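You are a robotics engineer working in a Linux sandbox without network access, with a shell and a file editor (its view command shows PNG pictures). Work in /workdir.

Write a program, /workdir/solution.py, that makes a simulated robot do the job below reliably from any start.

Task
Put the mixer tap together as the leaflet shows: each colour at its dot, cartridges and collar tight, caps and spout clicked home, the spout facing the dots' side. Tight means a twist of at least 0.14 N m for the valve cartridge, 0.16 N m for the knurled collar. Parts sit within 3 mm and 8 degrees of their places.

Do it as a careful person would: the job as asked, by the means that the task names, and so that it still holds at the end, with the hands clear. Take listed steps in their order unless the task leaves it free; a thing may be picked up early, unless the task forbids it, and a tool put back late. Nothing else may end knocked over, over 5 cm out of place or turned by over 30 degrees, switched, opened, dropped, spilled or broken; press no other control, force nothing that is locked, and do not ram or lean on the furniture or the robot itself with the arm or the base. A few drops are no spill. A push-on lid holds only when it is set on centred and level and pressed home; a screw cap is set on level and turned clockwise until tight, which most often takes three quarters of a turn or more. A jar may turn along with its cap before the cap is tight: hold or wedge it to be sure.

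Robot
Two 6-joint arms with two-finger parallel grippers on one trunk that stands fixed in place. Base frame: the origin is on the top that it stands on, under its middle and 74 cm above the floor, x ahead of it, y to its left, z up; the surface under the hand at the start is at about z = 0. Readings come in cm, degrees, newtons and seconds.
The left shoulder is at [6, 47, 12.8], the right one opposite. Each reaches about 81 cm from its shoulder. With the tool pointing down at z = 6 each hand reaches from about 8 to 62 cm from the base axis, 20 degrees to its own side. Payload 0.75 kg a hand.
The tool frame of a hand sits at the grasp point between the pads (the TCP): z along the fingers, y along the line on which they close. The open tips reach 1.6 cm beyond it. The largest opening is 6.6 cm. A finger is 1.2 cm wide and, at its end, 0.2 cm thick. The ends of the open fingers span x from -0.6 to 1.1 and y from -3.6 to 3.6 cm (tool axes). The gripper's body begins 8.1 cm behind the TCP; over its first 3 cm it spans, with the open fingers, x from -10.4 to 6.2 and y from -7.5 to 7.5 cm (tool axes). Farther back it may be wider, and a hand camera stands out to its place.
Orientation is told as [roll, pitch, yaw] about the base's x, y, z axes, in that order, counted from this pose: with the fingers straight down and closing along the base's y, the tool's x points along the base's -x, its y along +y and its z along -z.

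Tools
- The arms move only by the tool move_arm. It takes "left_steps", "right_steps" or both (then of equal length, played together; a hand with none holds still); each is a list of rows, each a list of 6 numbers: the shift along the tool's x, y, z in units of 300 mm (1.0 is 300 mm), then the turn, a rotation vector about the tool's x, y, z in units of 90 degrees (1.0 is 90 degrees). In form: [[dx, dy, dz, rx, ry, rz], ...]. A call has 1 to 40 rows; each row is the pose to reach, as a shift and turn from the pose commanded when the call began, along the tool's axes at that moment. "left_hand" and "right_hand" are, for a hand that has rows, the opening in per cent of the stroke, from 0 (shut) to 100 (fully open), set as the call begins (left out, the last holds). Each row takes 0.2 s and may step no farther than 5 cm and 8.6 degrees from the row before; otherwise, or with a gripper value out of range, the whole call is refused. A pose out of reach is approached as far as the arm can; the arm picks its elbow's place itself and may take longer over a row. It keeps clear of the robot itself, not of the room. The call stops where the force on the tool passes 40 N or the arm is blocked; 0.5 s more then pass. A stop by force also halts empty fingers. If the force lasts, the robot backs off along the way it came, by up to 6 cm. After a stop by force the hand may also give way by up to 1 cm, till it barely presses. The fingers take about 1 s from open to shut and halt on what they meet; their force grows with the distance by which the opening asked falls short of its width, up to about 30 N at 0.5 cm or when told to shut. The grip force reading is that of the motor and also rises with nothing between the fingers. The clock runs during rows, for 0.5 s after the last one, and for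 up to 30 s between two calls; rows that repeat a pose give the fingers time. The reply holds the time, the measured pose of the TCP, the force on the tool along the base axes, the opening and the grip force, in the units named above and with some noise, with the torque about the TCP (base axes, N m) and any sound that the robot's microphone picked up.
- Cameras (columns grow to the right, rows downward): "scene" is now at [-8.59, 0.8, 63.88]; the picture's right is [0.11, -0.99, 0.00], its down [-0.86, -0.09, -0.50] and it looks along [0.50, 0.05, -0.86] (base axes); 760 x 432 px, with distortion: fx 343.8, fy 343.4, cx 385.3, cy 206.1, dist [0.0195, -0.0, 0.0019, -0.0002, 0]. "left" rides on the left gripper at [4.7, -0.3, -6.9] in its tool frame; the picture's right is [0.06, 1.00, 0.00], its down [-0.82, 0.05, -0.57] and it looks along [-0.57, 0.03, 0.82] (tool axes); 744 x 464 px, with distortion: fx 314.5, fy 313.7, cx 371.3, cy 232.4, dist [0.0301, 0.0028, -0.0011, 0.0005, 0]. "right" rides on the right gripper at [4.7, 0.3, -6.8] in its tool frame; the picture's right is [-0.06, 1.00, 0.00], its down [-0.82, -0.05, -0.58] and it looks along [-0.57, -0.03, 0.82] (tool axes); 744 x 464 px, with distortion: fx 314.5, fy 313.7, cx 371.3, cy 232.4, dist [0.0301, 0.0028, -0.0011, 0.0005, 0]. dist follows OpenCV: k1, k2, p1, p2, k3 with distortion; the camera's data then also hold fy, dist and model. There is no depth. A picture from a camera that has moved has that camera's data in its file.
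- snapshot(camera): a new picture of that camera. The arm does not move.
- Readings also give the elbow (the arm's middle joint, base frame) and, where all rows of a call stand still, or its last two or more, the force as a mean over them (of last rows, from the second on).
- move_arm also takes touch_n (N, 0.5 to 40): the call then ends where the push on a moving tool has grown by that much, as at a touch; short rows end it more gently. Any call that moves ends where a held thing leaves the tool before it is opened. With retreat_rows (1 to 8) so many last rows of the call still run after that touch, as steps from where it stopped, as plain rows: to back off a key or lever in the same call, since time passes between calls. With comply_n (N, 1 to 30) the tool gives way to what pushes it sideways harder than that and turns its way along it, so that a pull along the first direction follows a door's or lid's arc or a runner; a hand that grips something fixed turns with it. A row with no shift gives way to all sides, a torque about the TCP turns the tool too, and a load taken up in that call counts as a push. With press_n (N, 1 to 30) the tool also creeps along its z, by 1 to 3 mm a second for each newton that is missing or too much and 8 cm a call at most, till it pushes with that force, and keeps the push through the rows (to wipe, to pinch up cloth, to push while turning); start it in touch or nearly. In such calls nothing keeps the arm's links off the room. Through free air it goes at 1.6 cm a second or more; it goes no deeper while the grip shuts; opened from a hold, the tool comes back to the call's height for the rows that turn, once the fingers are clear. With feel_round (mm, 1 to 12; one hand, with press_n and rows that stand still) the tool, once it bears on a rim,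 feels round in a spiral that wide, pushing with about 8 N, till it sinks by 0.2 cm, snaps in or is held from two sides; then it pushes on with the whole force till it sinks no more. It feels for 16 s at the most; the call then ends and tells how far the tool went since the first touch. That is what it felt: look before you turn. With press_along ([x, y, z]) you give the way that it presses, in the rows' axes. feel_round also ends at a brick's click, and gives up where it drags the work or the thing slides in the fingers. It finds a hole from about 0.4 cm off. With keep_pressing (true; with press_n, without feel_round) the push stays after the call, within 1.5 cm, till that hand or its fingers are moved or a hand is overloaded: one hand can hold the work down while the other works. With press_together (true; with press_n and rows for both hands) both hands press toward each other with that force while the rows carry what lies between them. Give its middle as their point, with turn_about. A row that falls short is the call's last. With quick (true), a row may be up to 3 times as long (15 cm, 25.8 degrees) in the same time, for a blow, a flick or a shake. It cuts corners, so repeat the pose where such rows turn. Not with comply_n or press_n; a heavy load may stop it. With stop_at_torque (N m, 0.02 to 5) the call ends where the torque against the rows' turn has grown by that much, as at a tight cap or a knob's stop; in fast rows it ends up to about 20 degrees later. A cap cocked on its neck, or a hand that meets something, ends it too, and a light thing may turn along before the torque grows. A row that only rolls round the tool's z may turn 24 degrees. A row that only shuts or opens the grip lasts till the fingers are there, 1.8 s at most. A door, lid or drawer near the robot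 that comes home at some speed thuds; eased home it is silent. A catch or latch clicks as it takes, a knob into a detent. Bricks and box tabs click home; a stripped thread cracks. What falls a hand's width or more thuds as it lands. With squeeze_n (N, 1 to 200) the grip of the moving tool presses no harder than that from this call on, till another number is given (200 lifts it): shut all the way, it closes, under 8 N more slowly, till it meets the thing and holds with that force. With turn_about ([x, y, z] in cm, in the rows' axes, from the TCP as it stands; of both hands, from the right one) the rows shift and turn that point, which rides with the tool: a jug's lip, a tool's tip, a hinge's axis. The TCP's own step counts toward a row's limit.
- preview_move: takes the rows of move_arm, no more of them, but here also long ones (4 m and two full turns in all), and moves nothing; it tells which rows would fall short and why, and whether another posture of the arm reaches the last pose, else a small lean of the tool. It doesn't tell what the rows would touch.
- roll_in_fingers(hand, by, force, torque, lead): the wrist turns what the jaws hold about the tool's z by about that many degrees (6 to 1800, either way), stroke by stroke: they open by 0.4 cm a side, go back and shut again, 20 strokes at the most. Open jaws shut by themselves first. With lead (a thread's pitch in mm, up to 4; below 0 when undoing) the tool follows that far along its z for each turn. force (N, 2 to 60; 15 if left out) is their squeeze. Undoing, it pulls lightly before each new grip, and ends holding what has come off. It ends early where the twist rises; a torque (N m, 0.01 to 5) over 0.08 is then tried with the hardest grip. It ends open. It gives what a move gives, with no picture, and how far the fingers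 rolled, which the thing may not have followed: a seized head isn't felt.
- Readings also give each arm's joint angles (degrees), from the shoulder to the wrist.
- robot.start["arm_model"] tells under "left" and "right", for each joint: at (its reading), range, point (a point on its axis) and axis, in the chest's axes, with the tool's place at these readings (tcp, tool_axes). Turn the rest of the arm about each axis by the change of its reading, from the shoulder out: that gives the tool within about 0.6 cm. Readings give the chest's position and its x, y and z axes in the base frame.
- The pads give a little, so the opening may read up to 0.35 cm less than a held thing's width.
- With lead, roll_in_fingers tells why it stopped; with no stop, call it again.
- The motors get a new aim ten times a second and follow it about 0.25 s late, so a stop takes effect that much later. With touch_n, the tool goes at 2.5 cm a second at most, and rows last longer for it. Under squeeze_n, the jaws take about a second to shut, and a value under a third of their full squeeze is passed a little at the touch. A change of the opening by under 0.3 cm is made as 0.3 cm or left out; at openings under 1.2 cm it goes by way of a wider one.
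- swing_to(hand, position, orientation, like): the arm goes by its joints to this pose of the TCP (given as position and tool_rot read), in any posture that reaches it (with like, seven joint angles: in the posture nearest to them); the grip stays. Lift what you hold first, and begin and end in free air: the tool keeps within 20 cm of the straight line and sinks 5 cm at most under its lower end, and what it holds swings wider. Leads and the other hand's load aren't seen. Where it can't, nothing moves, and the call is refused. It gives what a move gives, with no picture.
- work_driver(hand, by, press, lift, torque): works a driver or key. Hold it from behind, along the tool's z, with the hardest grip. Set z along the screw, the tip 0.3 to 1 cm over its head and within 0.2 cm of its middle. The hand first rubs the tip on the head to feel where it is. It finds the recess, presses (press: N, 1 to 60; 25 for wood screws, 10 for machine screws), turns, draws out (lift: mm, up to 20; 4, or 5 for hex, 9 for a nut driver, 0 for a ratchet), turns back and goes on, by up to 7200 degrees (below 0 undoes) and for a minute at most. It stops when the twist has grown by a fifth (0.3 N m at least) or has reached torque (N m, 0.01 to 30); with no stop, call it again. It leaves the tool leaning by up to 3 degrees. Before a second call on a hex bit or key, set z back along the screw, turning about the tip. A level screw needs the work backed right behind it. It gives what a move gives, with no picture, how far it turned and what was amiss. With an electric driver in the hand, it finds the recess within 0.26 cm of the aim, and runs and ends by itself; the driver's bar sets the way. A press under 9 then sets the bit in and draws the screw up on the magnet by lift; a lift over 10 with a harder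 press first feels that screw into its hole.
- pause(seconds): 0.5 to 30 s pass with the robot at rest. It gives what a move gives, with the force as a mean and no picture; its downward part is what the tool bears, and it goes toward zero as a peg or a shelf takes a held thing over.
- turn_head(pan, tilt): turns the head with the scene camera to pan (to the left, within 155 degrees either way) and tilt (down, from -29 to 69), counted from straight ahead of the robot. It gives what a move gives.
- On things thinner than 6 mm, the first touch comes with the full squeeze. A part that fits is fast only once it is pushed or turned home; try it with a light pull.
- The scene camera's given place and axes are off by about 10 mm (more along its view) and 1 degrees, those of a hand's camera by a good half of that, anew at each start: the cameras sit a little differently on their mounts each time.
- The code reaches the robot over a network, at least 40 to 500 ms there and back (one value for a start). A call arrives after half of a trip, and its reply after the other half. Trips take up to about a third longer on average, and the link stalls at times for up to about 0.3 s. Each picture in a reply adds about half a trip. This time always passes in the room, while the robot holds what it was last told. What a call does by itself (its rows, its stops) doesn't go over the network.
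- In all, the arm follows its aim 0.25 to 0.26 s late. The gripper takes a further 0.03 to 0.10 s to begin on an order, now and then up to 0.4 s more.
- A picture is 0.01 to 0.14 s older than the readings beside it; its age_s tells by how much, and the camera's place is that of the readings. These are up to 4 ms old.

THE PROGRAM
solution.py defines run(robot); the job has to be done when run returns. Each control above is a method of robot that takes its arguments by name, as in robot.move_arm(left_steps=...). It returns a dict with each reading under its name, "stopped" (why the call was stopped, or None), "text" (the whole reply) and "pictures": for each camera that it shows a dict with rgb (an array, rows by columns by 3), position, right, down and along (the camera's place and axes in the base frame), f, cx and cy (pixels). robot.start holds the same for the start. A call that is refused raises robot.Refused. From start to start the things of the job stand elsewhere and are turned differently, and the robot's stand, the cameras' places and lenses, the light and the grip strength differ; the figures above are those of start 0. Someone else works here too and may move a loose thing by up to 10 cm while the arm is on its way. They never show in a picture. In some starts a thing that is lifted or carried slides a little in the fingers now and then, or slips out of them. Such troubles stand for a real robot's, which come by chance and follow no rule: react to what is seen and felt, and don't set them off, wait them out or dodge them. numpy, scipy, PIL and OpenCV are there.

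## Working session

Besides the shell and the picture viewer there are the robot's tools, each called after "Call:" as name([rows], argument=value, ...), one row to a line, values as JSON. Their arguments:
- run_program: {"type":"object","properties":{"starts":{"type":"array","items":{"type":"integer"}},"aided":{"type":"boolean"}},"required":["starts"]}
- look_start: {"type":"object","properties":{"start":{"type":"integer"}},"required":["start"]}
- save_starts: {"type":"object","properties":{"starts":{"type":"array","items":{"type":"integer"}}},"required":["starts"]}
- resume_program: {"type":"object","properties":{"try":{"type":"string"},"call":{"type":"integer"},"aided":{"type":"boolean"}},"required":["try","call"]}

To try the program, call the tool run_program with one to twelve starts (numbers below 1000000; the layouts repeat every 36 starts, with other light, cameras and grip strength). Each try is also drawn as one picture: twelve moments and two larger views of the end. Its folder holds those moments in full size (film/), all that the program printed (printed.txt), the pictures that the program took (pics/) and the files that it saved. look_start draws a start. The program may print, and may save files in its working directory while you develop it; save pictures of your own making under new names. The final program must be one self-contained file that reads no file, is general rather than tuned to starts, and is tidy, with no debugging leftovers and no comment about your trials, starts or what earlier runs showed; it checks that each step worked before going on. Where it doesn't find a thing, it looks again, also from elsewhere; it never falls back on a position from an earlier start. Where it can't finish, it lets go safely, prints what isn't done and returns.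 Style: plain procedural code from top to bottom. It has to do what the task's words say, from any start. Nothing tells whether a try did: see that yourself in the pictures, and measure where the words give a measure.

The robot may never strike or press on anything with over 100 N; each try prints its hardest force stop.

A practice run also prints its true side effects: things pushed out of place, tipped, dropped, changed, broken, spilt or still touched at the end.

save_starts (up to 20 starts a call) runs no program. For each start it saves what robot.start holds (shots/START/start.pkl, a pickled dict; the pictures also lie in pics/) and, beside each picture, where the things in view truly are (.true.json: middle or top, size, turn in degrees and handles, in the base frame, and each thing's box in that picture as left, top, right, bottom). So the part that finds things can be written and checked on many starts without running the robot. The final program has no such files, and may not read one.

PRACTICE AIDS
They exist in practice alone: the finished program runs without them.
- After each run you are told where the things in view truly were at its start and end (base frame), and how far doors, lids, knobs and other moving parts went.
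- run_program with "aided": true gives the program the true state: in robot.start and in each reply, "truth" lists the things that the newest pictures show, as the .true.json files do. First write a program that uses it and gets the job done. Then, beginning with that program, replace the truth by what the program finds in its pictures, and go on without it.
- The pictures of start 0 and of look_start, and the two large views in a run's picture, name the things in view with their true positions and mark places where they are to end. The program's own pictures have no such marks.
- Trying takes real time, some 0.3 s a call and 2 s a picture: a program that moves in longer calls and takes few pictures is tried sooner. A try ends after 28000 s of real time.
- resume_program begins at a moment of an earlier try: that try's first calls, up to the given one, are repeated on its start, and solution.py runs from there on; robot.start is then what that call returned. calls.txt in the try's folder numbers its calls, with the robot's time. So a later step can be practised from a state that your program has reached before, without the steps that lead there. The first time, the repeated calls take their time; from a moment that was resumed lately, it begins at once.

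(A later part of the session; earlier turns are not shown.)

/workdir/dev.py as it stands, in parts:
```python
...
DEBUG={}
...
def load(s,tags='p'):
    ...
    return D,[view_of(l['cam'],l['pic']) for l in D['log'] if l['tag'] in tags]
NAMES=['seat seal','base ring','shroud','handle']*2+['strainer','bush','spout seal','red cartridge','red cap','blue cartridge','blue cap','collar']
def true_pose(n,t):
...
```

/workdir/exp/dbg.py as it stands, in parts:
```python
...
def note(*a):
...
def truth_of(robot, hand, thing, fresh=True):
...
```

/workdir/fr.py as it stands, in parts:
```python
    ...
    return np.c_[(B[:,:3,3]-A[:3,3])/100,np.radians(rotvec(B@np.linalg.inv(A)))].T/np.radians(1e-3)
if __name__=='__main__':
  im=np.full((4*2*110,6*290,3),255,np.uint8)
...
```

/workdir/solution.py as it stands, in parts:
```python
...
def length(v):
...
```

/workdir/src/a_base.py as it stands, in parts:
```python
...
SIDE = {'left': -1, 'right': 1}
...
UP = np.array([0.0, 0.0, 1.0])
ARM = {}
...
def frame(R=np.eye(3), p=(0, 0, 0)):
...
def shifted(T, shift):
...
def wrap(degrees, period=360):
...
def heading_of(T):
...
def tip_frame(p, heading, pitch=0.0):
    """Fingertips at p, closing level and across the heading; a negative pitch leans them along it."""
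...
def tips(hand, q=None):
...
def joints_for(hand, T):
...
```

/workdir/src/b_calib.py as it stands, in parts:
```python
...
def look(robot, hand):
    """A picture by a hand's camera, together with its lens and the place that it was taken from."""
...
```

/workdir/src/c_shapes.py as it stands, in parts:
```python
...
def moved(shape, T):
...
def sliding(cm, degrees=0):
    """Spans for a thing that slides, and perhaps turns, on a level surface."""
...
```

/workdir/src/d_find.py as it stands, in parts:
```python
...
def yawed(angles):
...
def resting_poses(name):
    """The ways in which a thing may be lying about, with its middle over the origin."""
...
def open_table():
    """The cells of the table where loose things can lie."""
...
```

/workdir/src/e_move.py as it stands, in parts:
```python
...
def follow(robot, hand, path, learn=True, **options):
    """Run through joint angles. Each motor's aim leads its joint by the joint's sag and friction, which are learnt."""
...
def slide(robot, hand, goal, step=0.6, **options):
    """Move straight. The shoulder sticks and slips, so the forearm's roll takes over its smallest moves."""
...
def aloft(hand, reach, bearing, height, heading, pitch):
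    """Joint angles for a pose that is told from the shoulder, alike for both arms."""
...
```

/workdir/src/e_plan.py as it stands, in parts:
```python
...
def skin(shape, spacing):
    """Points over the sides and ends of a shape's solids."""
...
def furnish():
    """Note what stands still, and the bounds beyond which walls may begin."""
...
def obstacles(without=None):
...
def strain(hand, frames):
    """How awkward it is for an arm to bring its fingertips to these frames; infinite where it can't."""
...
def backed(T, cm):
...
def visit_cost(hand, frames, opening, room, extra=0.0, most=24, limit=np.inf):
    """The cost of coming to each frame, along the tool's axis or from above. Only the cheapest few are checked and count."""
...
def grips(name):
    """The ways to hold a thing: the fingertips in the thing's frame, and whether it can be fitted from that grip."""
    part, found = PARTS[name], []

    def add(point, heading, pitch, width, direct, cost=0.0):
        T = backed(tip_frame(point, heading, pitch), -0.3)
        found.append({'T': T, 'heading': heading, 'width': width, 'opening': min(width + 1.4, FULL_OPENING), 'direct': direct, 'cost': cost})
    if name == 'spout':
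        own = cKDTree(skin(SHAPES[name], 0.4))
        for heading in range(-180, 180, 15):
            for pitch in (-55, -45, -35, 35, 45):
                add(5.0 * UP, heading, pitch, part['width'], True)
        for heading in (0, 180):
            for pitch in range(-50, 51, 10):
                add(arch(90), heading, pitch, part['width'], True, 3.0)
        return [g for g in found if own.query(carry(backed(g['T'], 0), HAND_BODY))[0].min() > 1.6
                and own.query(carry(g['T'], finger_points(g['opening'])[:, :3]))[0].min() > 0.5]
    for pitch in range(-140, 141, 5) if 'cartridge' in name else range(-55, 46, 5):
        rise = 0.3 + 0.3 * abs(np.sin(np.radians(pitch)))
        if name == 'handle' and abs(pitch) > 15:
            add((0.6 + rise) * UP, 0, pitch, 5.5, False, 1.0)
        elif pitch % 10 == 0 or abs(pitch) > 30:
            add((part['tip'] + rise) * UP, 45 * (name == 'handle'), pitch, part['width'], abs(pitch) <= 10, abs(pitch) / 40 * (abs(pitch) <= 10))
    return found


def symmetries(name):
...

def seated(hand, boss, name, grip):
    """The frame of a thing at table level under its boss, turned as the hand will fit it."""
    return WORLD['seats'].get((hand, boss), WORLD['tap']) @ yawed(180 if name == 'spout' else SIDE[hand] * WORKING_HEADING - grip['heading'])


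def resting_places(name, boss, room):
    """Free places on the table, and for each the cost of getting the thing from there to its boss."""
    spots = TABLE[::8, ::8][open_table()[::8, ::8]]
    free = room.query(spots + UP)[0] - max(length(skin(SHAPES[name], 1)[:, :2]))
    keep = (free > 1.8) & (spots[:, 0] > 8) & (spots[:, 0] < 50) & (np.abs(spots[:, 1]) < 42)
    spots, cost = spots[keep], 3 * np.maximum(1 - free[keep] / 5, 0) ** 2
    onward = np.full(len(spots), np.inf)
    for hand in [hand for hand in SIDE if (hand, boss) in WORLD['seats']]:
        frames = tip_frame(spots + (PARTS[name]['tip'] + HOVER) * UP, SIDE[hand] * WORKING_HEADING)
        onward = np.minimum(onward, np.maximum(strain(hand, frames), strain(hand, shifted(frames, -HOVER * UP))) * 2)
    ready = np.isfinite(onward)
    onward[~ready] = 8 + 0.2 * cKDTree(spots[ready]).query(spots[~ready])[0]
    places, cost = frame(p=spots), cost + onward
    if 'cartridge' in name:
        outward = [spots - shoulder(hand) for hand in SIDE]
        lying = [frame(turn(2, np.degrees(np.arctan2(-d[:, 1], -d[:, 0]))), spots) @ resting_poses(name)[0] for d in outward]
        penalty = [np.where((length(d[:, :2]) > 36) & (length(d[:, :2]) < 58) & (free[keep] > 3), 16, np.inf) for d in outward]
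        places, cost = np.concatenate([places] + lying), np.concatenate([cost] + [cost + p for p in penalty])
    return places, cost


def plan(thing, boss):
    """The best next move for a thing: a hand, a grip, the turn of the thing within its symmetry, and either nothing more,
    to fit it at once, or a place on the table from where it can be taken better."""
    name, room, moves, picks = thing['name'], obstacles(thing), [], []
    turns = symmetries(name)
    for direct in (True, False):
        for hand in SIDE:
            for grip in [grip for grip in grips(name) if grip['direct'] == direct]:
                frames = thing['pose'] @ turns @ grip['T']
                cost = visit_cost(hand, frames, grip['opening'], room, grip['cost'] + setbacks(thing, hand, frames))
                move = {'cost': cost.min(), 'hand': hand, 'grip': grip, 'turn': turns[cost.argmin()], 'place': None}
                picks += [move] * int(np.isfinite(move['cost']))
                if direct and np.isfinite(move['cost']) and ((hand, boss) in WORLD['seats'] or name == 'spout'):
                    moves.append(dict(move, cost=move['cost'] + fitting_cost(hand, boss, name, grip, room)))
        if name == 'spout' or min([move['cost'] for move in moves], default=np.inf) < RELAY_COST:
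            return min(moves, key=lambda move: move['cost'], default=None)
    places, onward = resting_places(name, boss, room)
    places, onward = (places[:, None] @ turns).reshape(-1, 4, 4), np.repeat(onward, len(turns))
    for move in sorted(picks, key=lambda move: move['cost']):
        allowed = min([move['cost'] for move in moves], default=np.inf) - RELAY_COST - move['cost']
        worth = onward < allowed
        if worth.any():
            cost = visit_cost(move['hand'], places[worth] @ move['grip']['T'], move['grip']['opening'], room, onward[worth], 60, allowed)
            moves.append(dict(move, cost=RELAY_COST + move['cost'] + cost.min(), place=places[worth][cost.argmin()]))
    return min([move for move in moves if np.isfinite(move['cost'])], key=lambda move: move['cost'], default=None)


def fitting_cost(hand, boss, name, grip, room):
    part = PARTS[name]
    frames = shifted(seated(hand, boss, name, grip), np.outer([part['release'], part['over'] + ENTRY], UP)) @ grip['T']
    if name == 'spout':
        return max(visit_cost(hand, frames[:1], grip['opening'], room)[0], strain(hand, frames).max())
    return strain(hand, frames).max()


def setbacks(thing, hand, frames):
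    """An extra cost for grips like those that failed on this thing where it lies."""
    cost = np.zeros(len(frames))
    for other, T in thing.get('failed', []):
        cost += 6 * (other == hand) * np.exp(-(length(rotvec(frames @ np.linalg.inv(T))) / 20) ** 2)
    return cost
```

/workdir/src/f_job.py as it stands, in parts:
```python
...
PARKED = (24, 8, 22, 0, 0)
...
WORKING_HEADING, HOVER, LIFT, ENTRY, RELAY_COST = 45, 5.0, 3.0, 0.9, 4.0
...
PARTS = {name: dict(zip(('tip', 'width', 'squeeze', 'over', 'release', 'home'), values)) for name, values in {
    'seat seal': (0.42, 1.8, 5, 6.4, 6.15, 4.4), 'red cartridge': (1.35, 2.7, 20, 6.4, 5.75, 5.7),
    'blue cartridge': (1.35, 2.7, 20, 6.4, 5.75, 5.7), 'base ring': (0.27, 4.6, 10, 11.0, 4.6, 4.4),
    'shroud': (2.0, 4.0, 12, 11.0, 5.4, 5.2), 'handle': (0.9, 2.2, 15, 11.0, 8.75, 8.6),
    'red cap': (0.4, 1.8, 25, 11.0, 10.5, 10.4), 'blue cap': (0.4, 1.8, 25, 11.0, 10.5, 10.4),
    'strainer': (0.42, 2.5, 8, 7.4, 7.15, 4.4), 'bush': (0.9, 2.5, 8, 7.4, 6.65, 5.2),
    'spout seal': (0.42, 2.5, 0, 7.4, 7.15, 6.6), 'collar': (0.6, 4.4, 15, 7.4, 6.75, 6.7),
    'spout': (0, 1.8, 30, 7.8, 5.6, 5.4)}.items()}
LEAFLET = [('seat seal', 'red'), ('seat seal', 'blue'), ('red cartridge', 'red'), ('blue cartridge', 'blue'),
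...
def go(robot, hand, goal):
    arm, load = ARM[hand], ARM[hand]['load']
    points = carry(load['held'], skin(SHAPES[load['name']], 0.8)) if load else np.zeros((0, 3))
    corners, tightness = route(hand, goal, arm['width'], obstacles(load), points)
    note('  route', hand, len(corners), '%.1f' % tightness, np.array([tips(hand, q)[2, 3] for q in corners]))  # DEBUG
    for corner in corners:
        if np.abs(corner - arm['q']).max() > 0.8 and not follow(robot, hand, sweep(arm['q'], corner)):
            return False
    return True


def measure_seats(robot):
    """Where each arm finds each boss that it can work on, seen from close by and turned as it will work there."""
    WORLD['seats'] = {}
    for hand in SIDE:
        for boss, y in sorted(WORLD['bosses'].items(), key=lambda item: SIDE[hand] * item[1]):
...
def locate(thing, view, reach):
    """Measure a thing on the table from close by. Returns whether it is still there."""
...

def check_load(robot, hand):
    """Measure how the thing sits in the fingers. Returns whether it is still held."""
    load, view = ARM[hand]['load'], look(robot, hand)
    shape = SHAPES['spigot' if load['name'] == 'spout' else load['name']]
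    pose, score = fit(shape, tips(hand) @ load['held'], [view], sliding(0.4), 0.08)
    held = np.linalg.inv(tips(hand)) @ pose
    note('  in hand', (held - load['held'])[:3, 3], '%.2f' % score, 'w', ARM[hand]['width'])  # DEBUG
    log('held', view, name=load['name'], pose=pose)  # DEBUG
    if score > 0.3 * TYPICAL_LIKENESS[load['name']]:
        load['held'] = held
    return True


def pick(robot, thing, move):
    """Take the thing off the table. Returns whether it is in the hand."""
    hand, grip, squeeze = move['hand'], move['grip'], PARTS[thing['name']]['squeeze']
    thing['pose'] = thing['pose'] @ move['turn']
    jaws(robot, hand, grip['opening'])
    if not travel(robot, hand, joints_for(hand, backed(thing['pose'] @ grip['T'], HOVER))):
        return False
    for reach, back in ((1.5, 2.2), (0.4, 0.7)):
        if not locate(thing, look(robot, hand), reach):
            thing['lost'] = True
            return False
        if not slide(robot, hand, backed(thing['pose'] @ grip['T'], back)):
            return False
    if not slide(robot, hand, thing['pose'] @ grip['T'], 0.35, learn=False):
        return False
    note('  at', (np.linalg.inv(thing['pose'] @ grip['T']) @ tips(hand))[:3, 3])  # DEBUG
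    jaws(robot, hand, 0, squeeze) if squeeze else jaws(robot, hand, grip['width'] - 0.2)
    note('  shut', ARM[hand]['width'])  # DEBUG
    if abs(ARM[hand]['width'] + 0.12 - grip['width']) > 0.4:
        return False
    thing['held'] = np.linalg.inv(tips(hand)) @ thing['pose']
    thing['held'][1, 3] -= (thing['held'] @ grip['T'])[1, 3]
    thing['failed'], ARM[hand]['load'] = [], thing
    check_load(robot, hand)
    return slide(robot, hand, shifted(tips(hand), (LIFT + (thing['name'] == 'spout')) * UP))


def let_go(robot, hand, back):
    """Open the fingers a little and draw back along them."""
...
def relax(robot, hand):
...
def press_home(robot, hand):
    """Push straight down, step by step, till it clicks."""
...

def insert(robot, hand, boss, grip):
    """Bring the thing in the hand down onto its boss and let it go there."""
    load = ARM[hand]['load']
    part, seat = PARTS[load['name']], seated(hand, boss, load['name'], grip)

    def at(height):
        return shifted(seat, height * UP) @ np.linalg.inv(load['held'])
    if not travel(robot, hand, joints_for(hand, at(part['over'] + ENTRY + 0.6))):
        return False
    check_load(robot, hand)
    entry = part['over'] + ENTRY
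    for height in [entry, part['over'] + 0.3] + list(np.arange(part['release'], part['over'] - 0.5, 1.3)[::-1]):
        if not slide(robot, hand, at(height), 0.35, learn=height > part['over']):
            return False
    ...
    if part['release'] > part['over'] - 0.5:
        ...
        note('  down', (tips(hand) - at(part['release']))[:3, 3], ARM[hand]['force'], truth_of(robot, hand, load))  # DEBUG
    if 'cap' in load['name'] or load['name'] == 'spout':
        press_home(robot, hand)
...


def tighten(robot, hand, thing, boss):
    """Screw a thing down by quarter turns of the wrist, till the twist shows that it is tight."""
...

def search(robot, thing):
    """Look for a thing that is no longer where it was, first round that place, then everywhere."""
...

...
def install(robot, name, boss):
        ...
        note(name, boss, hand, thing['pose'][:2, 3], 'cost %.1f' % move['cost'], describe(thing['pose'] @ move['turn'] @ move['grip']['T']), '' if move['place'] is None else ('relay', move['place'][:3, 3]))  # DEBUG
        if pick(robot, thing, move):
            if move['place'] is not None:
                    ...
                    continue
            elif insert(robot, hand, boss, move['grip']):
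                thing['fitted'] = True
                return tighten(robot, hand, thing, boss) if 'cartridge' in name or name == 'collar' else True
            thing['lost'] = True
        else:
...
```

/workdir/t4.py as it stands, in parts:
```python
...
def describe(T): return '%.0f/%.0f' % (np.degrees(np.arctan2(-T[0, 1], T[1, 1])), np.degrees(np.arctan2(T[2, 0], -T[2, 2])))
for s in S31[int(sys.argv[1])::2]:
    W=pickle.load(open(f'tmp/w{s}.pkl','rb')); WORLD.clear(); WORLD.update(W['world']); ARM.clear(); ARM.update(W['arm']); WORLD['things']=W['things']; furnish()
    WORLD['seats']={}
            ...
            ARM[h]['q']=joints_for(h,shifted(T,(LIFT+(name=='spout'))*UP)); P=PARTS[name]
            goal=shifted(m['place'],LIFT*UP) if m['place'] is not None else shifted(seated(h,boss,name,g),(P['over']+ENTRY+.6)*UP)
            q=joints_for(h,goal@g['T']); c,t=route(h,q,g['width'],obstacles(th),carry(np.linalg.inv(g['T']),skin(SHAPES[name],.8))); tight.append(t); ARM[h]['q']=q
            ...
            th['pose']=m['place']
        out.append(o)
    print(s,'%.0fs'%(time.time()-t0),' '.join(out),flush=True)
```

```bash
cd /workdir; python3 - <<'E'
p='src/e_plan.py'; s=open(p).read()
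old=s[s.index("    if name == 'spout':\n        own"):s.index("    for pitch in range(-140")]
s=s.replace(old,'''    if name == 'spout':
        for heading in range(-90, 91, 15):
            for pitch in (-35, -45, -55):
                add(part['tip'] * UP, heading, pitch, part['width'], True)
        return found
''')
old=s[s.index("def seated("):s.index("def resting_places")]
s=s.replace(old,'''def fitting(hand, boss, name, grip, room):
    """The cost of fitting a thing from this grip, and the thing's turn about its boss as it goes on."""
    part = PARTS[name]
    if name == 'spout':
        turns = np.arange(0, 360, 10)
        frames = shifted(WORLD['tap'] @ yawed(turns), part['release'] * UP) @ grip['T']
        cost = visit_cost(hand, frames, grip['opening'], room, np.abs(turns - 180) / 90)
        return cost.min(), turns[cost.argmin()]
    if (hand, boss) not in WORLD['seats']:
        return np.inf, 0
    angle = SIDE[hand] * WORKING_HEADING - grip['heading']
    heights = np.outer([part['release'], part['over'] + ENTRY], UP)
    return strain(hand, shifted(WORLD['seats'][hand, boss] @ yawed(angle), heights) @ grip['T']).max(), angle


''')
old=s[s.index("                if direct and np.isfinite(move['cost'])"):s.index("        if name == 'spout' or min(")]
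s=s.replace(old,'''                if direct and np.isfinite(move['cost']):
                    cost, angle = fitting(hand, boss, name, grip, room)
                    moves += [dict(move, cost=move['cost'] + cost, angle=angle)] * int(np.isfinite(cost))
''')
old=s[s.index("def fitting_cost("):s.index("def setbacks(")]
s=s.replace(old,'''def plan_swivel(spout, angle):
    """The hand and the grip that can turn the fitted spout farthest toward that angle, and by how much."""
    room, angles, choices = obstacles(spout), np.linspace(0, angle, int(abs(angle) / 10) + 2), []
    for hand in SIDE:
        for grip in grips('spout'):
            cost = np.maximum.accumulate(visit_cost(hand, spout['pose'] @ yawed(angles) @ grip['T'], grip['opening'], room))
            cost += np.abs(angle - angles) / 10 + 3 * (angles != angle) + setbacks(spout, hand, spout['pose'] @ grip['T'][None])
            choices.append({'cost': cost.min(), 'hand': hand, 'grip': grip, 'turn': np.eye(4), 'angle': angles[cost.argmin()]})
    return min([move for move in choices if np.isfinite(move['cost'])], key=lambda move: move['cost'], default=None)


''')
open(p,'w').write(s)

p='src/f_job.py'; s=open(p).read()
s=s.replace("'spout': (0, 1.8, 30, 7.8, 5.6, 5.4)","'spout': (4.8, 1.8, 30, 7.8, 5.6, 5.4)")
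s=s.replace('''def pick(robot, thing, move):
    """Take the thing off the table. Returns whether it is in the hand."""''','''def grasp(robot, thing, move):
    """Go to the thing and close the fingers on it. Returns whether they hold it."""''')
s=s.replace('''    check_load(robot, hand)
    return slide(robot, hand, shifted(tips(hand), (LIFT + (thing['name'] == 'spout')) * UP))
''','''    return True


def lift(robot, hand):
    check_load(robot, hand)  # DEBUG
    return slide(robot, hand, shifted(tips(hand), (LIFT + (ARM[hand]['load']['name'] == 'spout')) * UP))
''')
s=s.replace("if pick(robot, thing, move):","if grasp(robot, thing, move) and lift(robot, hand):")
s=s.replace('''def insert(robot, hand, boss, grip):''','''def insert(robot, hand, boss, angle):''')
s=s.replace("part, seat = PARTS[load['name']], seated(hand, boss, load['name'], grip)","part, seat = PARTS[load['name']], WORLD['seats'].get((hand, boss), WORLD['tap']) @ yawed(angle)")
s=s.replace("elif insert(robot, hand, boss, move['grip']):","elif insert(robot, hand, boss, move['angle']):")
s=s.replace("""    check_load(robot, hand)
    entry = part['over'] + ENTRY
""","""    view = check_load(robot, hand)
    if load['name'] == 'spout':
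        spout, home = moved(SHAPES['spout'] + SHAPES['spigot'], tips(hand) @ load['held']), PARTS['collar']['home'] - 0.5
        collar, score = fit(SHAPES['collar'], shifted(seat, home * UP), [view], sliding(0.6), 0.08, spout)
        note('  collar', (collar - seat)[:2, 3], '%.2f' % score)  # DEBUG
        seat = shifted(collar, -home * UP)
    entry = part['over'] + ENTRY
""")
s=s.replace("""        load['held'] = held
    return True
""","""        load['held'] = held
    return view
""")
s=s.replace("    if 'cap' in load['name'] or load['name'] == 'spout':","    if 'cap' in load['name']:")
s=s.replace("""                return tighten(robot, hand, thing, boss) if 'cartridge' in name or name == 'collar' else True
""","""                if name == 'spout':
                    return finish_spout(robot, thing)
                return tighten(robot, hand, thing, boss) if 'cartridge' in name or name == 'collar' else True
""")
s=s.replace('''def search(robot, thing):''','''def finish_spout(robot, spout):
    """Turn the spout toward the dots, in as many grips as that takes, and then click it home."""
    clicked = False
    for _ in range(7):
        angle = wrap(heading_of(WORLD['tap']) + 180 - heading_of(spout['pose']))
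        if clicked and abs(angle) < 4:
            return True
        move = plan_swivel(spout, angle)
        if move is None:
            return False
        hand = move['hand']
        note('swivel', hand, '%.0f of %.0f' % (move['angle'], angle), 'cost %.1f' % move['cost'], describe(spout['pose'] @ move['grip']['T']))  # DEBUG
        if grasp(robot, spout, move):
            last = move['angle'] == angle
            angle = wrap(heading_of(WORLD['tap']) + 180 - heading_of(spout['pose'])) if last else move['angle']
            frames = shifted(spout['pose'], 0.15 * UP) @ yawed(np.linspace(0, angle, int(abs(angle) / 2.5) + 2)) @ np.linalg.inv(spout['pose']) @ tips(hand)
            follow(robot, hand, joints_for(hand, frames), learn=False)
            note('  turned', (tips(hand) - frames[-1])[:3, 3], ARM[hand]['force'])  # DEBUG
            clicked = last and press_home(robot, hand)
            relax(robot, hand)
            spout['pose'] = spout['pose'] @ yawed(angle)
        pose = spout['pose']
        let_go(robot, hand, HOVER)
        spout['pose'] = pose
        locate(spout, look(robot, hand), 0.8)
        note('  placed', truth_of(robot, hand, spout, False))  # DEBUG
    return False


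def search(robot, thing):''')
open(p,'w').write(s)
s=open('t4.py').read()
s=s.replace("seated(h,boss,name,g)","WORLD['seats'].get((h,boss),WORLD['tap'])@yawed(m['angle'])").replace("""        out.append(o)
""","""        if name=='spout' and m:
            for k in range(5):
                a=wrap(heading_of(WORLD['tap'])+180-heading_of(th['pose'])); m=plan_swivel(th,a); o+=' %s%.0f/%.0f(%.0f)'%(m['hand'][0],m['angle'],a,m['cost']); th['pose']=th['pose']@yawed(m['angle'])
                if m['angle']==a: break
        if '(' in o or '!' in o or 'NONE' in o or 'dge' in o or name=='spout': out.append(o)
""")
open('t4.py','w').write(s)
E
(python3 t4.py 0 > tmp/o0.txt 2>&1 &  python3 t4.py 1 > tmp/o1.txt 2>&1; wait); cat tmp/o0.txt tmp/o1.txt
```

```text
1 18s redge:l-0(20)l0(20)l0(20)l0(20)l0(20) bldge:l40(13)r0 baing:r-10!-0.1,1.1 hadle:r10!0.3,0.4 blcap:l-10!0.1,0.7r0 spout:r-35 h15 z5 r30/30(1)
3 17s redge:l-45(10)l0 bldge:l-5(20)r0(20)r0(20)r0(20)r0(20) baing:l10!-0.1,0.4 spout:r-35 h15 z5 r60/60(1)
5 21s redge:l5(24)l0(20)l0(20)l0(20)l0(20) bldge:l10(21)!-0.1,0.3l0(20)l0(20)l0(20)l0(20) spout:l-35 h45 z5 r0/0(1)
7 22s redge:l0(21)l0(20)l0(20)l0(20)l0(20) bldge:l-45(13)r0 hadle:NONE[  3. -32.] blcap:l-20!0.3,1.6r0 stner:l20l0!-0.3,1.8 spout:r-35 h-15 z5 l0/0(1)
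9 17s redge:l5(20)l0(20)l0(20)l0(20)l0(20) bldge:l40!-0.1,0.4r0 buush:NONE[ 52. -22.] spout:r-35 h15 z5 r60/60(1)
2 19s redge:l-0(24)l0(20)l0(20)l0(20)l0(20) bldge:l0(21)r0(20)r0(20)r0(20)r0(20) spout:r-35 h15 z5 r60/60(1)
4 17s redge:l-0(20)l0(20)l0(20)l0(20)l0(20) bldge:l0(20)r0(20)r0(20)r0(20)r0(20) hadle:l-50(11)l0 blcap:NONE[-0. 36.] spout:l-35 h45 z5 l0/0(1)
6 14s redge:l-45l10 bldge:l-45(12)r0 baing:r0!0.0,0.2 spout:r-35 h15 z5 r60/60(1)
8 15s redge:l35l0 bldge:l35(12)r0 baing:l0!0.2,0.2 spout:r-35 h15 z5 r60/60(1)
15 20s redge:l0 bldge:l35r0 stner:l0!0.4,0.4 spout:r-35 h15 z5 r60/60(1)
```

```bash
cd /workdir; cat > t5.py <<'E'
from dev import *
def describe(T): return '%.0f/%.0f' % (np.degrees(np.arctan2(-T[0, 1], T[1, 1])), np.degrees(np.arctan2(T[2, 0], -T[2, 2])))
def setup(s):
    W=pickle.load(open(f'tmp/w{s}.pkl','rb')); WORLD.clear(); WORLD.update(W['world']); ARM.clear(); ARM.update(W['arm']); WORLD['things']=W['things']; furnish(); WORLD['seats']={}
    for h in SIDE:
        ARM[h]['q']=aloft(h,*PARKED)
        for b,y in WORLD['bosses'].items():
            seat=WORLD['tap']@frame(p=[0,y,0])
            if np.isfinite(strain(h,tip_frame(seat[:3,3]+11.5*UP,SIDE[h]*45))): WORLD['seats'][h,b]=seat
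if __name__=='__main__':
  setup(1); th=[t for t in WORLD['things'] if t['name']=='red cartridge'][0]
  m=plan(th,'red'); print(th['pose'][:3,2:].T,m['place'][:3,2:].T); th['pose']=m['place']; room=obstacles(th)
  places,onward=resting_places('red cartridge','red',room); turns=symmetries('x'); print(len(places),np.sort(onward)[:5])
  places, onward = (places[:, None] @ turns).reshape(-1, 4, 4), np.repeat(onward, len(turns))
  for g in grips('red cartridge'):
    p=np.degrees(np.arctan2(g['T'][2,0],-g['T'][2,2]))
    if 30<abs(p)<60:
        F=th['pose']@turns@g['T']; c=visit_cost('left',F,g['opening'],room); w=onward<13
        print('%.0f'%p,strain('left',F).min(),c.min(),(strain('left',places[w]@g['T'])+onward[w]).min(),visit_cost('left',places[w]@g['T'],g['opening'],room,onward[w],60).min())
E
python3 t5.py
```

```text
[[ 0.45  0.89  0.  ]
 [38.12  7.35  1.35]] [[-0.97  0.22  0.  ]
 [49.63 36.95  1.35]]
768 [0.01 0.02 0.02 0.03 0.04]
-60 inf inf inf inf
-55 inf inf 2.0404060503328427 2.109910622244872
-50 inf inf 1.7616892907056487 1.8014912370672722
-45 inf inf 1.50533596989607 1.5167397922930803
-40 inf inf 1.1837063974602957 1.256231384547715
-35 inf inf 0.8503704805142533 0.9401329377615689
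35 inf inf 0.6504726823804112 0.6765317995015259
40 inf inf 0.8444281355856901 0.8617190391250298
45 inf inf 1.0715831457913239 1.705441927499148
50 inf inf 1.3061554665992214 inf
55 inf inf 1.5654208539578718 inf
60 1.1056150936004827 1.1056150936004827 inf inf
```

```bash
cd /workdir; python3 - <<'E'
p='src/e_plan.py'; s=open(p).read()
old=s[s.index("    places, cost = frame(p=spots), cost + onward"):s.index("def plan(thing")]
s=s.replace(old,'''    places, cost = [frame(p=spots)[:, None] @ symmetries(name)], [cost + onward]
    if 'cartridge' in name:
        lying = frame(p=spots)[:, None] @ resting_poses(name)[:-1:2]
        righting = np.min([strain(hand, backed(lying @ tip_frame(2 * UP, 180, 40), back)) + strain(hand, lying @ tip_frame(2 * UP, 180, 40))
                           for hand in SIDE for back in [HOVER]], 0) + 16 + 2 * cost[0][:, None] - onward[:, None]
        best = np.argsort(righting.ravel())[:600]
        places.append(lying.reshape(-1, 4, 4)[best, None] @ yawed([0, 180]))
        cost.append(righting.ravel()[best])
    return np.concatenate([p.reshape(-1, 4, 4) for p in places]), np.concatenate([np.repeat(c, p.shape[1]) for p, c in zip(places, cost)])


''')
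s=s.replace("""    places, onward = (places[:, None] @ turns).reshape(-1, 4, 4), np.repeat(onward, len(turns))
""","")
open(p,'w').write(s)
E
(python3 t4.py 0 > tmp/o0.txt 2>&1 &  python3 t4.py 1 > tmp/o1.txt 2>&1; wait); cat tmp/o0.txt tmp/o1.txt | sed 's/ spout:.*//'
```

```text
1 19s redge:l0(24)l0(24)l0(24)l0(24)l0(24) bldge:l-15(24)r0(23)r0(23)r0(23)r0(23) hadle:r10!0.3,0.4 blcap:l-10!0.1,0.7r0
3 17s redge:l-45(10)l0 bldge:l5(24)r5(23)r40r10!0.2,-0.1 baing:l10!-0.1,0.4
5 18s redge:l5(27)l-45l0 bldge:l10(23)!-0.1,0.3l0(23)l-45l0
7 19s redge:l0(24)l0(23)l0(23)l0(23)l0(23) bldge:l-45(13)r0 hadle:NONE[  3. -32.] blcap:l-20!0.3,1.6r0 stner:l20l0!-0.3,1.8
9 13s redge:l5(23)l0(23)l0(23)l0(23)l0(23) bldge:l40!-0.1,0.4r0 buush:NONE[ 52. -22.]
2 17s redge:l0(28)l5(23)l5(23)l5(23)l5(23) bldge:l0(24)r10(24)r35r30r10
4 16s redge:l-0(24)l0(24)l0(23)l0(23)l0(23) bldge:l0(23)l0(23)l0(23)l0(23)l0(23) hadle:l-50(11)l0 blcap:NONE[-0. 36.]
6 12s redge:l-45l10 bldge:l-45(12)r0 baing:r0!0.0,0.2
8 13s redge:l35l0 bldge:l35(12)r0 baing:l0!0.2,0.2
15 13s redge:l0 bldge:l35r0 stner:l0!0.4,0.4
```

```bash
cd /workdir; sed -i 's/  places, onward = (places.*//' t5.py; python3 t5.py
```

```text
[[ 0.45  0.89  0.  ]
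 [38.12  7.35  1.35]] [[ 0.5  -0.87  0.  ]
 [38.15  6.51  1.35]]
7344 [0.01 0.01 0.01 0.01 0.01]
-60 inf inf inf inf
-55 inf inf 2.0404060503328427 2.109910622244872
-50 inf inf 1.7616892907056487 1.8014912370672722
-45 inf inf 1.50533596989607 1.5167397922930803
-40 inf inf 1.1837063974602957 1.256231384547715
-35 inf inf 0.8503704805142533 0.9401329377615689
35 inf inf 0.6504726823804112 0.6765317995015259
40 inf inf 0.8444281355856901 0.8617190391250298
45 inf inf 1.0715831457913239 1.705441927499148
50 inf inf 1.3061554665992214 inf
55 inf inf 1.5654208539578718 inf
60 inf inf inf inf
```

```bash
cd /workdir; python3 - <<'E'
p='src/e_plan.py'; s=open(p).read()
old=s[s.index("def resting_places("):s.index("def plan(thing")]
s=s.replace(old,'''def resting_places(name, boss, room):
    """Free places on the table, each with the cost of getting the thing on from there to its boss: first upright ones;
    then, for a cartridge that can't be stood up from where it lies, ones from which it can."""
    spots = TABLE[::8, ::8][open_table()[::8, ::8]]
    free = room.query(spots + UP)[0] - max(length(skin(SHAPES[name], 1)[:, :2]))
    keep = (free > 1.8) & (spots[:, 0] > 8) & (spots[:, 0] < 50) & (np.abs(spots[:, 1]) < 42)
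    spots, crowding = spots[keep], 3 * np.maximum(1 - free[keep] / 5, 0) ** 2
    onward = np.full(len(spots), np.inf)
    for hand in [hand for hand in SIDE if (hand, boss) in WORLD['seats']]:
        frames = tip_frame(spots + (PARTS[name]['tip'] + HOVER) * UP, SIDE[hand] * WORKING_HEADING)
        onward = np.minimum(onward, np.maximum(strain(hand, frames), strain(hand, shifted(frames, -HOVER * UP))) * 2)
    ready, turns = np.isfinite(onward), symmetries(name)
    onward[~ready] = 8 + 0.2 * cKDTree(spots[ready]).query(spots[~ready])[0]
    yield (frame(p=spots)[:, None] @ turns).reshape(-1, 4, 4), np.repeat(onward + crowding, len(turns))
    if 'cartridge' in name:
        lying = (frame(p=spots[crowding < 0.5])[:, None] @ resting_poses(name)[:-1:2]).reshape(-1, 4, 4)
        righting = np.min([visit_cost(hand, lying @ tip_frame(1.7 * UP, 180, 40), 4.5, room, most=200) for hand in SIDE], 0)
        yield (lying[:, None] @ yawed([0, 180])).reshape(-1, 4, 4), np.repeat(righting + 8, 2)


''')
old=s[s.index("    places, onward = resting_places("):s.index("def plan_swivel")]
s=s.replace(old,'''    for places, onward in resting_places(name, boss, room):
        for move in sorted(picks, key=lambda move: move['cost']):
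            allowed = min([move['cost'] for move in moves], default=np.inf) - RELAY_COST - move['cost']
            worth = onward < allowed
            if worth.any():
                cost = visit_cost(move['hand'], places[worth] @ move['grip']['T'], move['grip']['opening'], room, onward[worth], 60, allowed)
                moves += [dict(move, cost=RELAY_COST + move['cost'] + cost.min(), place=places[worth][cost.argmin()])] * int(cost.min() < allowed)
        if moves:
            return min(moves, key=lambda move: move['cost'])
    return None


''')
open(p,'w').write(s)
E
(python3 t4.py 0 > tmp/o0.txt 2>&1 &  python3 t4.py 1 > tmp/o1.txt 2>&1; wait); cat tmp/o0.txt tmp/o1.txt | sed 's/ spout:.*//'
cat > build.sh <<'E'
cd /workdir; cat src/[a-y]_*.py exp/dbg.py $1 > solution.py; python3 -m py_compile solution.py
E
sh build.sh; ls src
```

```text
1 23s redge:l-0(14)l-50l10 bldge:l-5(15)l-50!0.3,-0.1r0 baing:r-10!-0.1,1.1 hadle:r10!0.3,0.4 blcap:l-10!0.1,0.7r0
3 17s redge:l-45(10)l0 bldge:l5(14)l40r0 baing:l10!-0.1,0.4
5 20s redge:l5(18)r-50l0 bldge:l10(16)!-0.1,1.6r-50l0!1.1,-0.1
7 21s redge:l0(15)r-50l0 bldge:l-45(13)r0 hadle:NONE[  3. -32.] blcap:l-20!0.3,1.6r0 stner:l20l0!-0.3,1.8
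9 18s redge:l5(14)l40l0 bldge:l40!-0.1,0.4r0 buush:NONE[ 52. -22.]
2 22s redge:l-0(18)l-50l0 bldge:l0(14)l40r0 shoud:l10!-0.1,0.2
4 22s redge:l-10(14)l-50!0.3,-0.1l0 bldge:l5(14)l-50!0.3,-0.1l0 hadle:l-50(11)l0 blcap:NONE[-0. 36.]
6 13s redge:l-45l10 bldge:l-45(12)r0 baing:r0!0.0,0.2
8 14s redge:l35l0 bldge:l35(12)r0 baing:l0!0.2,0.2
15 17s redge:l0 bldge:l35r0 stner:l0!0.4,0.4
a_base.py
b_calib.py
c_shapes.py
d_find.py
e_move.py
e_plan.py
f_job.py
```

Call:
run_program(starts=[0,15], aided=true)

```text
start 0: the program ran to its end; ended at 1784 s after 939 calls; force stops 0; side effects: none; picture: runs/033_start0/film.png
truly, at the start (base frame, cm): seat seal middle [18.2, 21.3, 0.4], turned 157.0 degrees; base ring middle [32.9, 22.3, 0.4], turned 90.0 degrees; valve shroud middle [44.1, -3.7, 1.7], turned -103.0 degrees; cross handle middle [23.8, 29.4, 0.8], turned 92.0 degrees; seat seal middle [26.8, -14.3, 0.4], turned -156.0 degrees; base ring middle [16.7, -35.6, 0.4], turned -61.0 degrees; valve shroud middle [13.2, -2.5, 1.7], turned 75.0 degrees; cross handle middle [11.0, -12.7, 0.8], turned 168.0 degrees; flow strainer middle [13.9, 18.3, 0.4], turned -99.0 degrees; spout bush middle [48.9, -38.7, 0.7], turned -160.0 degrees; spout seal middle [29.9, 47.1, 0.4], turned -31.0 degrees; valve cartridge middle [44.5, 16.8, 1.4], turned 87.0 degrees; index cap middle [34.5, -28.8, 0.6], turned -41.0 degrees; valve cartridge middle [52.7, 33.7, 1.4], turned -101.0 degrees; index cap middle [24.6, 4.2, 0.6], turned -70.0 degrees; knurled collar middle [31.9, 33.9, 0.9], turned -108.0 degrees
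truly, at the end (base frame, cm): base ring middle [34.5, 10.5, 4.8], turned 90.0 degrees; valve shroud middle [34.5, -4.5, 7.0], turned -104.0 degrees; cross handle middle [34.6, 10.5, 9.4], turned 80.0 degrees; base ring middle [34.4, -4.5, 4.8], turned -30.0 degrees; valve shroud middle [34.5, 10.6, 6.9], turned 29.0 degrees; cross handle middle [34.5, -4.5, 9.5], turned -141.0 degrees; spout bush middle [34.4, 2.9, 5.9], turned -90.0 degrees; spout seal middle [30.0, 46.8, 0.4], turned -40.0 degrees; index cap middle [34.7, 10.2, 11.2], turned 54.0 degrees; valve cartridge middle [34.5, -4.5, 8.4], turned -146.0 degrees; index cap middle [34.0, -4.4, 11.4], turned -150.0 degrees; knurled collar middle [34.5, 3.0, 7.1], turned -114.0 degrees; tap spout middle [30.6, 3.0, 4.6], turned -5.0 degrees
Not done, from this step on: spout at the middle boss

start 15: the program ran to its end; ended at 1408 s after 855 calls; force stops 0; side effects: none; picture: runs/033_start15/film.png
truly, at the start (base frame, cm): seat seal middle [31.4, 32.5, 0.4], turned -173.0 degrees; base ring middle [45.2, 4.9, 0.4], turned -2.0 degrees; valve shroud middle [22.5, 47.7, 1.7], turned -82.0 degrees; cross handle middle [52.9, 42.8, 0.8], turned -1.0 degrees; seat seal middle [26.9, -13.6, 0.4], turned 121.0 degrees; base ring middle [23.9, 1.8, 0.4], turned 42.0 degrees; valve shroud middle [14.1, 2.3, 1.7], turned -150.0 degrees; cross handle middle [16.4, -34.5, 0.8], turned 34.0 degrees; flow strainer middle [21.5, 32.0, 0.4], turned -24.0 degrees; spout bush middle [50.0, -28.5, 0.7], turned -136.0 degrees; spout seal middle [25.8, 26.3, 0.4], turned -73.0 degrees; valve cartridge middle [39.5, 23.6, 2.9], turned -92.0 degrees; index cap middle [33.3, -19.7, 0.6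], turned -4.0 degrees; valve cartridge middle [49.8, 24.8, 1.4], turned 107.0 degrees; index cap middle [7.8, 9.8, 0.6], turned 135.0 degrees; knurled collar middle [40.4, 31.3, 0.9], turned -73.0 degrees
truly, at the end (base frame, cm): base ring middle [34.5, 10.5, 4.8], turned -1.0 degrees; valve shroud middle [34.4, 10.5, 6.9], turned -112.0 degrees; cross handle middle [34.5, 10.5, 9.4], turned 8.0 degrees; base ring middle [34.5, -4.5, 4.8], turned 71.0 degrees; valve shroud middle [34.5, -4.6, 7.2], turned -88.0 degrees; cross handle middle [34.5, -4.5, 9.7], turned 1.0 degrees; flow strainer middle [34.4, 3.0, 4.8], turned -28.0 degrees; spout bush middle [34.6, 2.9, 5.9], turned -179.0 degrees; spout seal middle [25.6, 26.5, 0.4], turned -60.0 degrees; index cap middle [34.5, 10.5, 11.0], turned -1.0 degrees; index cap middle [34.5, -4.5, 11.3], turned -164.0 degrees; knurled collar middle [32.8, -1.2, 6.5], turned 134.0 degrees; tap spout middle [15.5, 0.1, 1.2], turned 101.0 degrees
Not done, from this step on: spout at the middle boss
```

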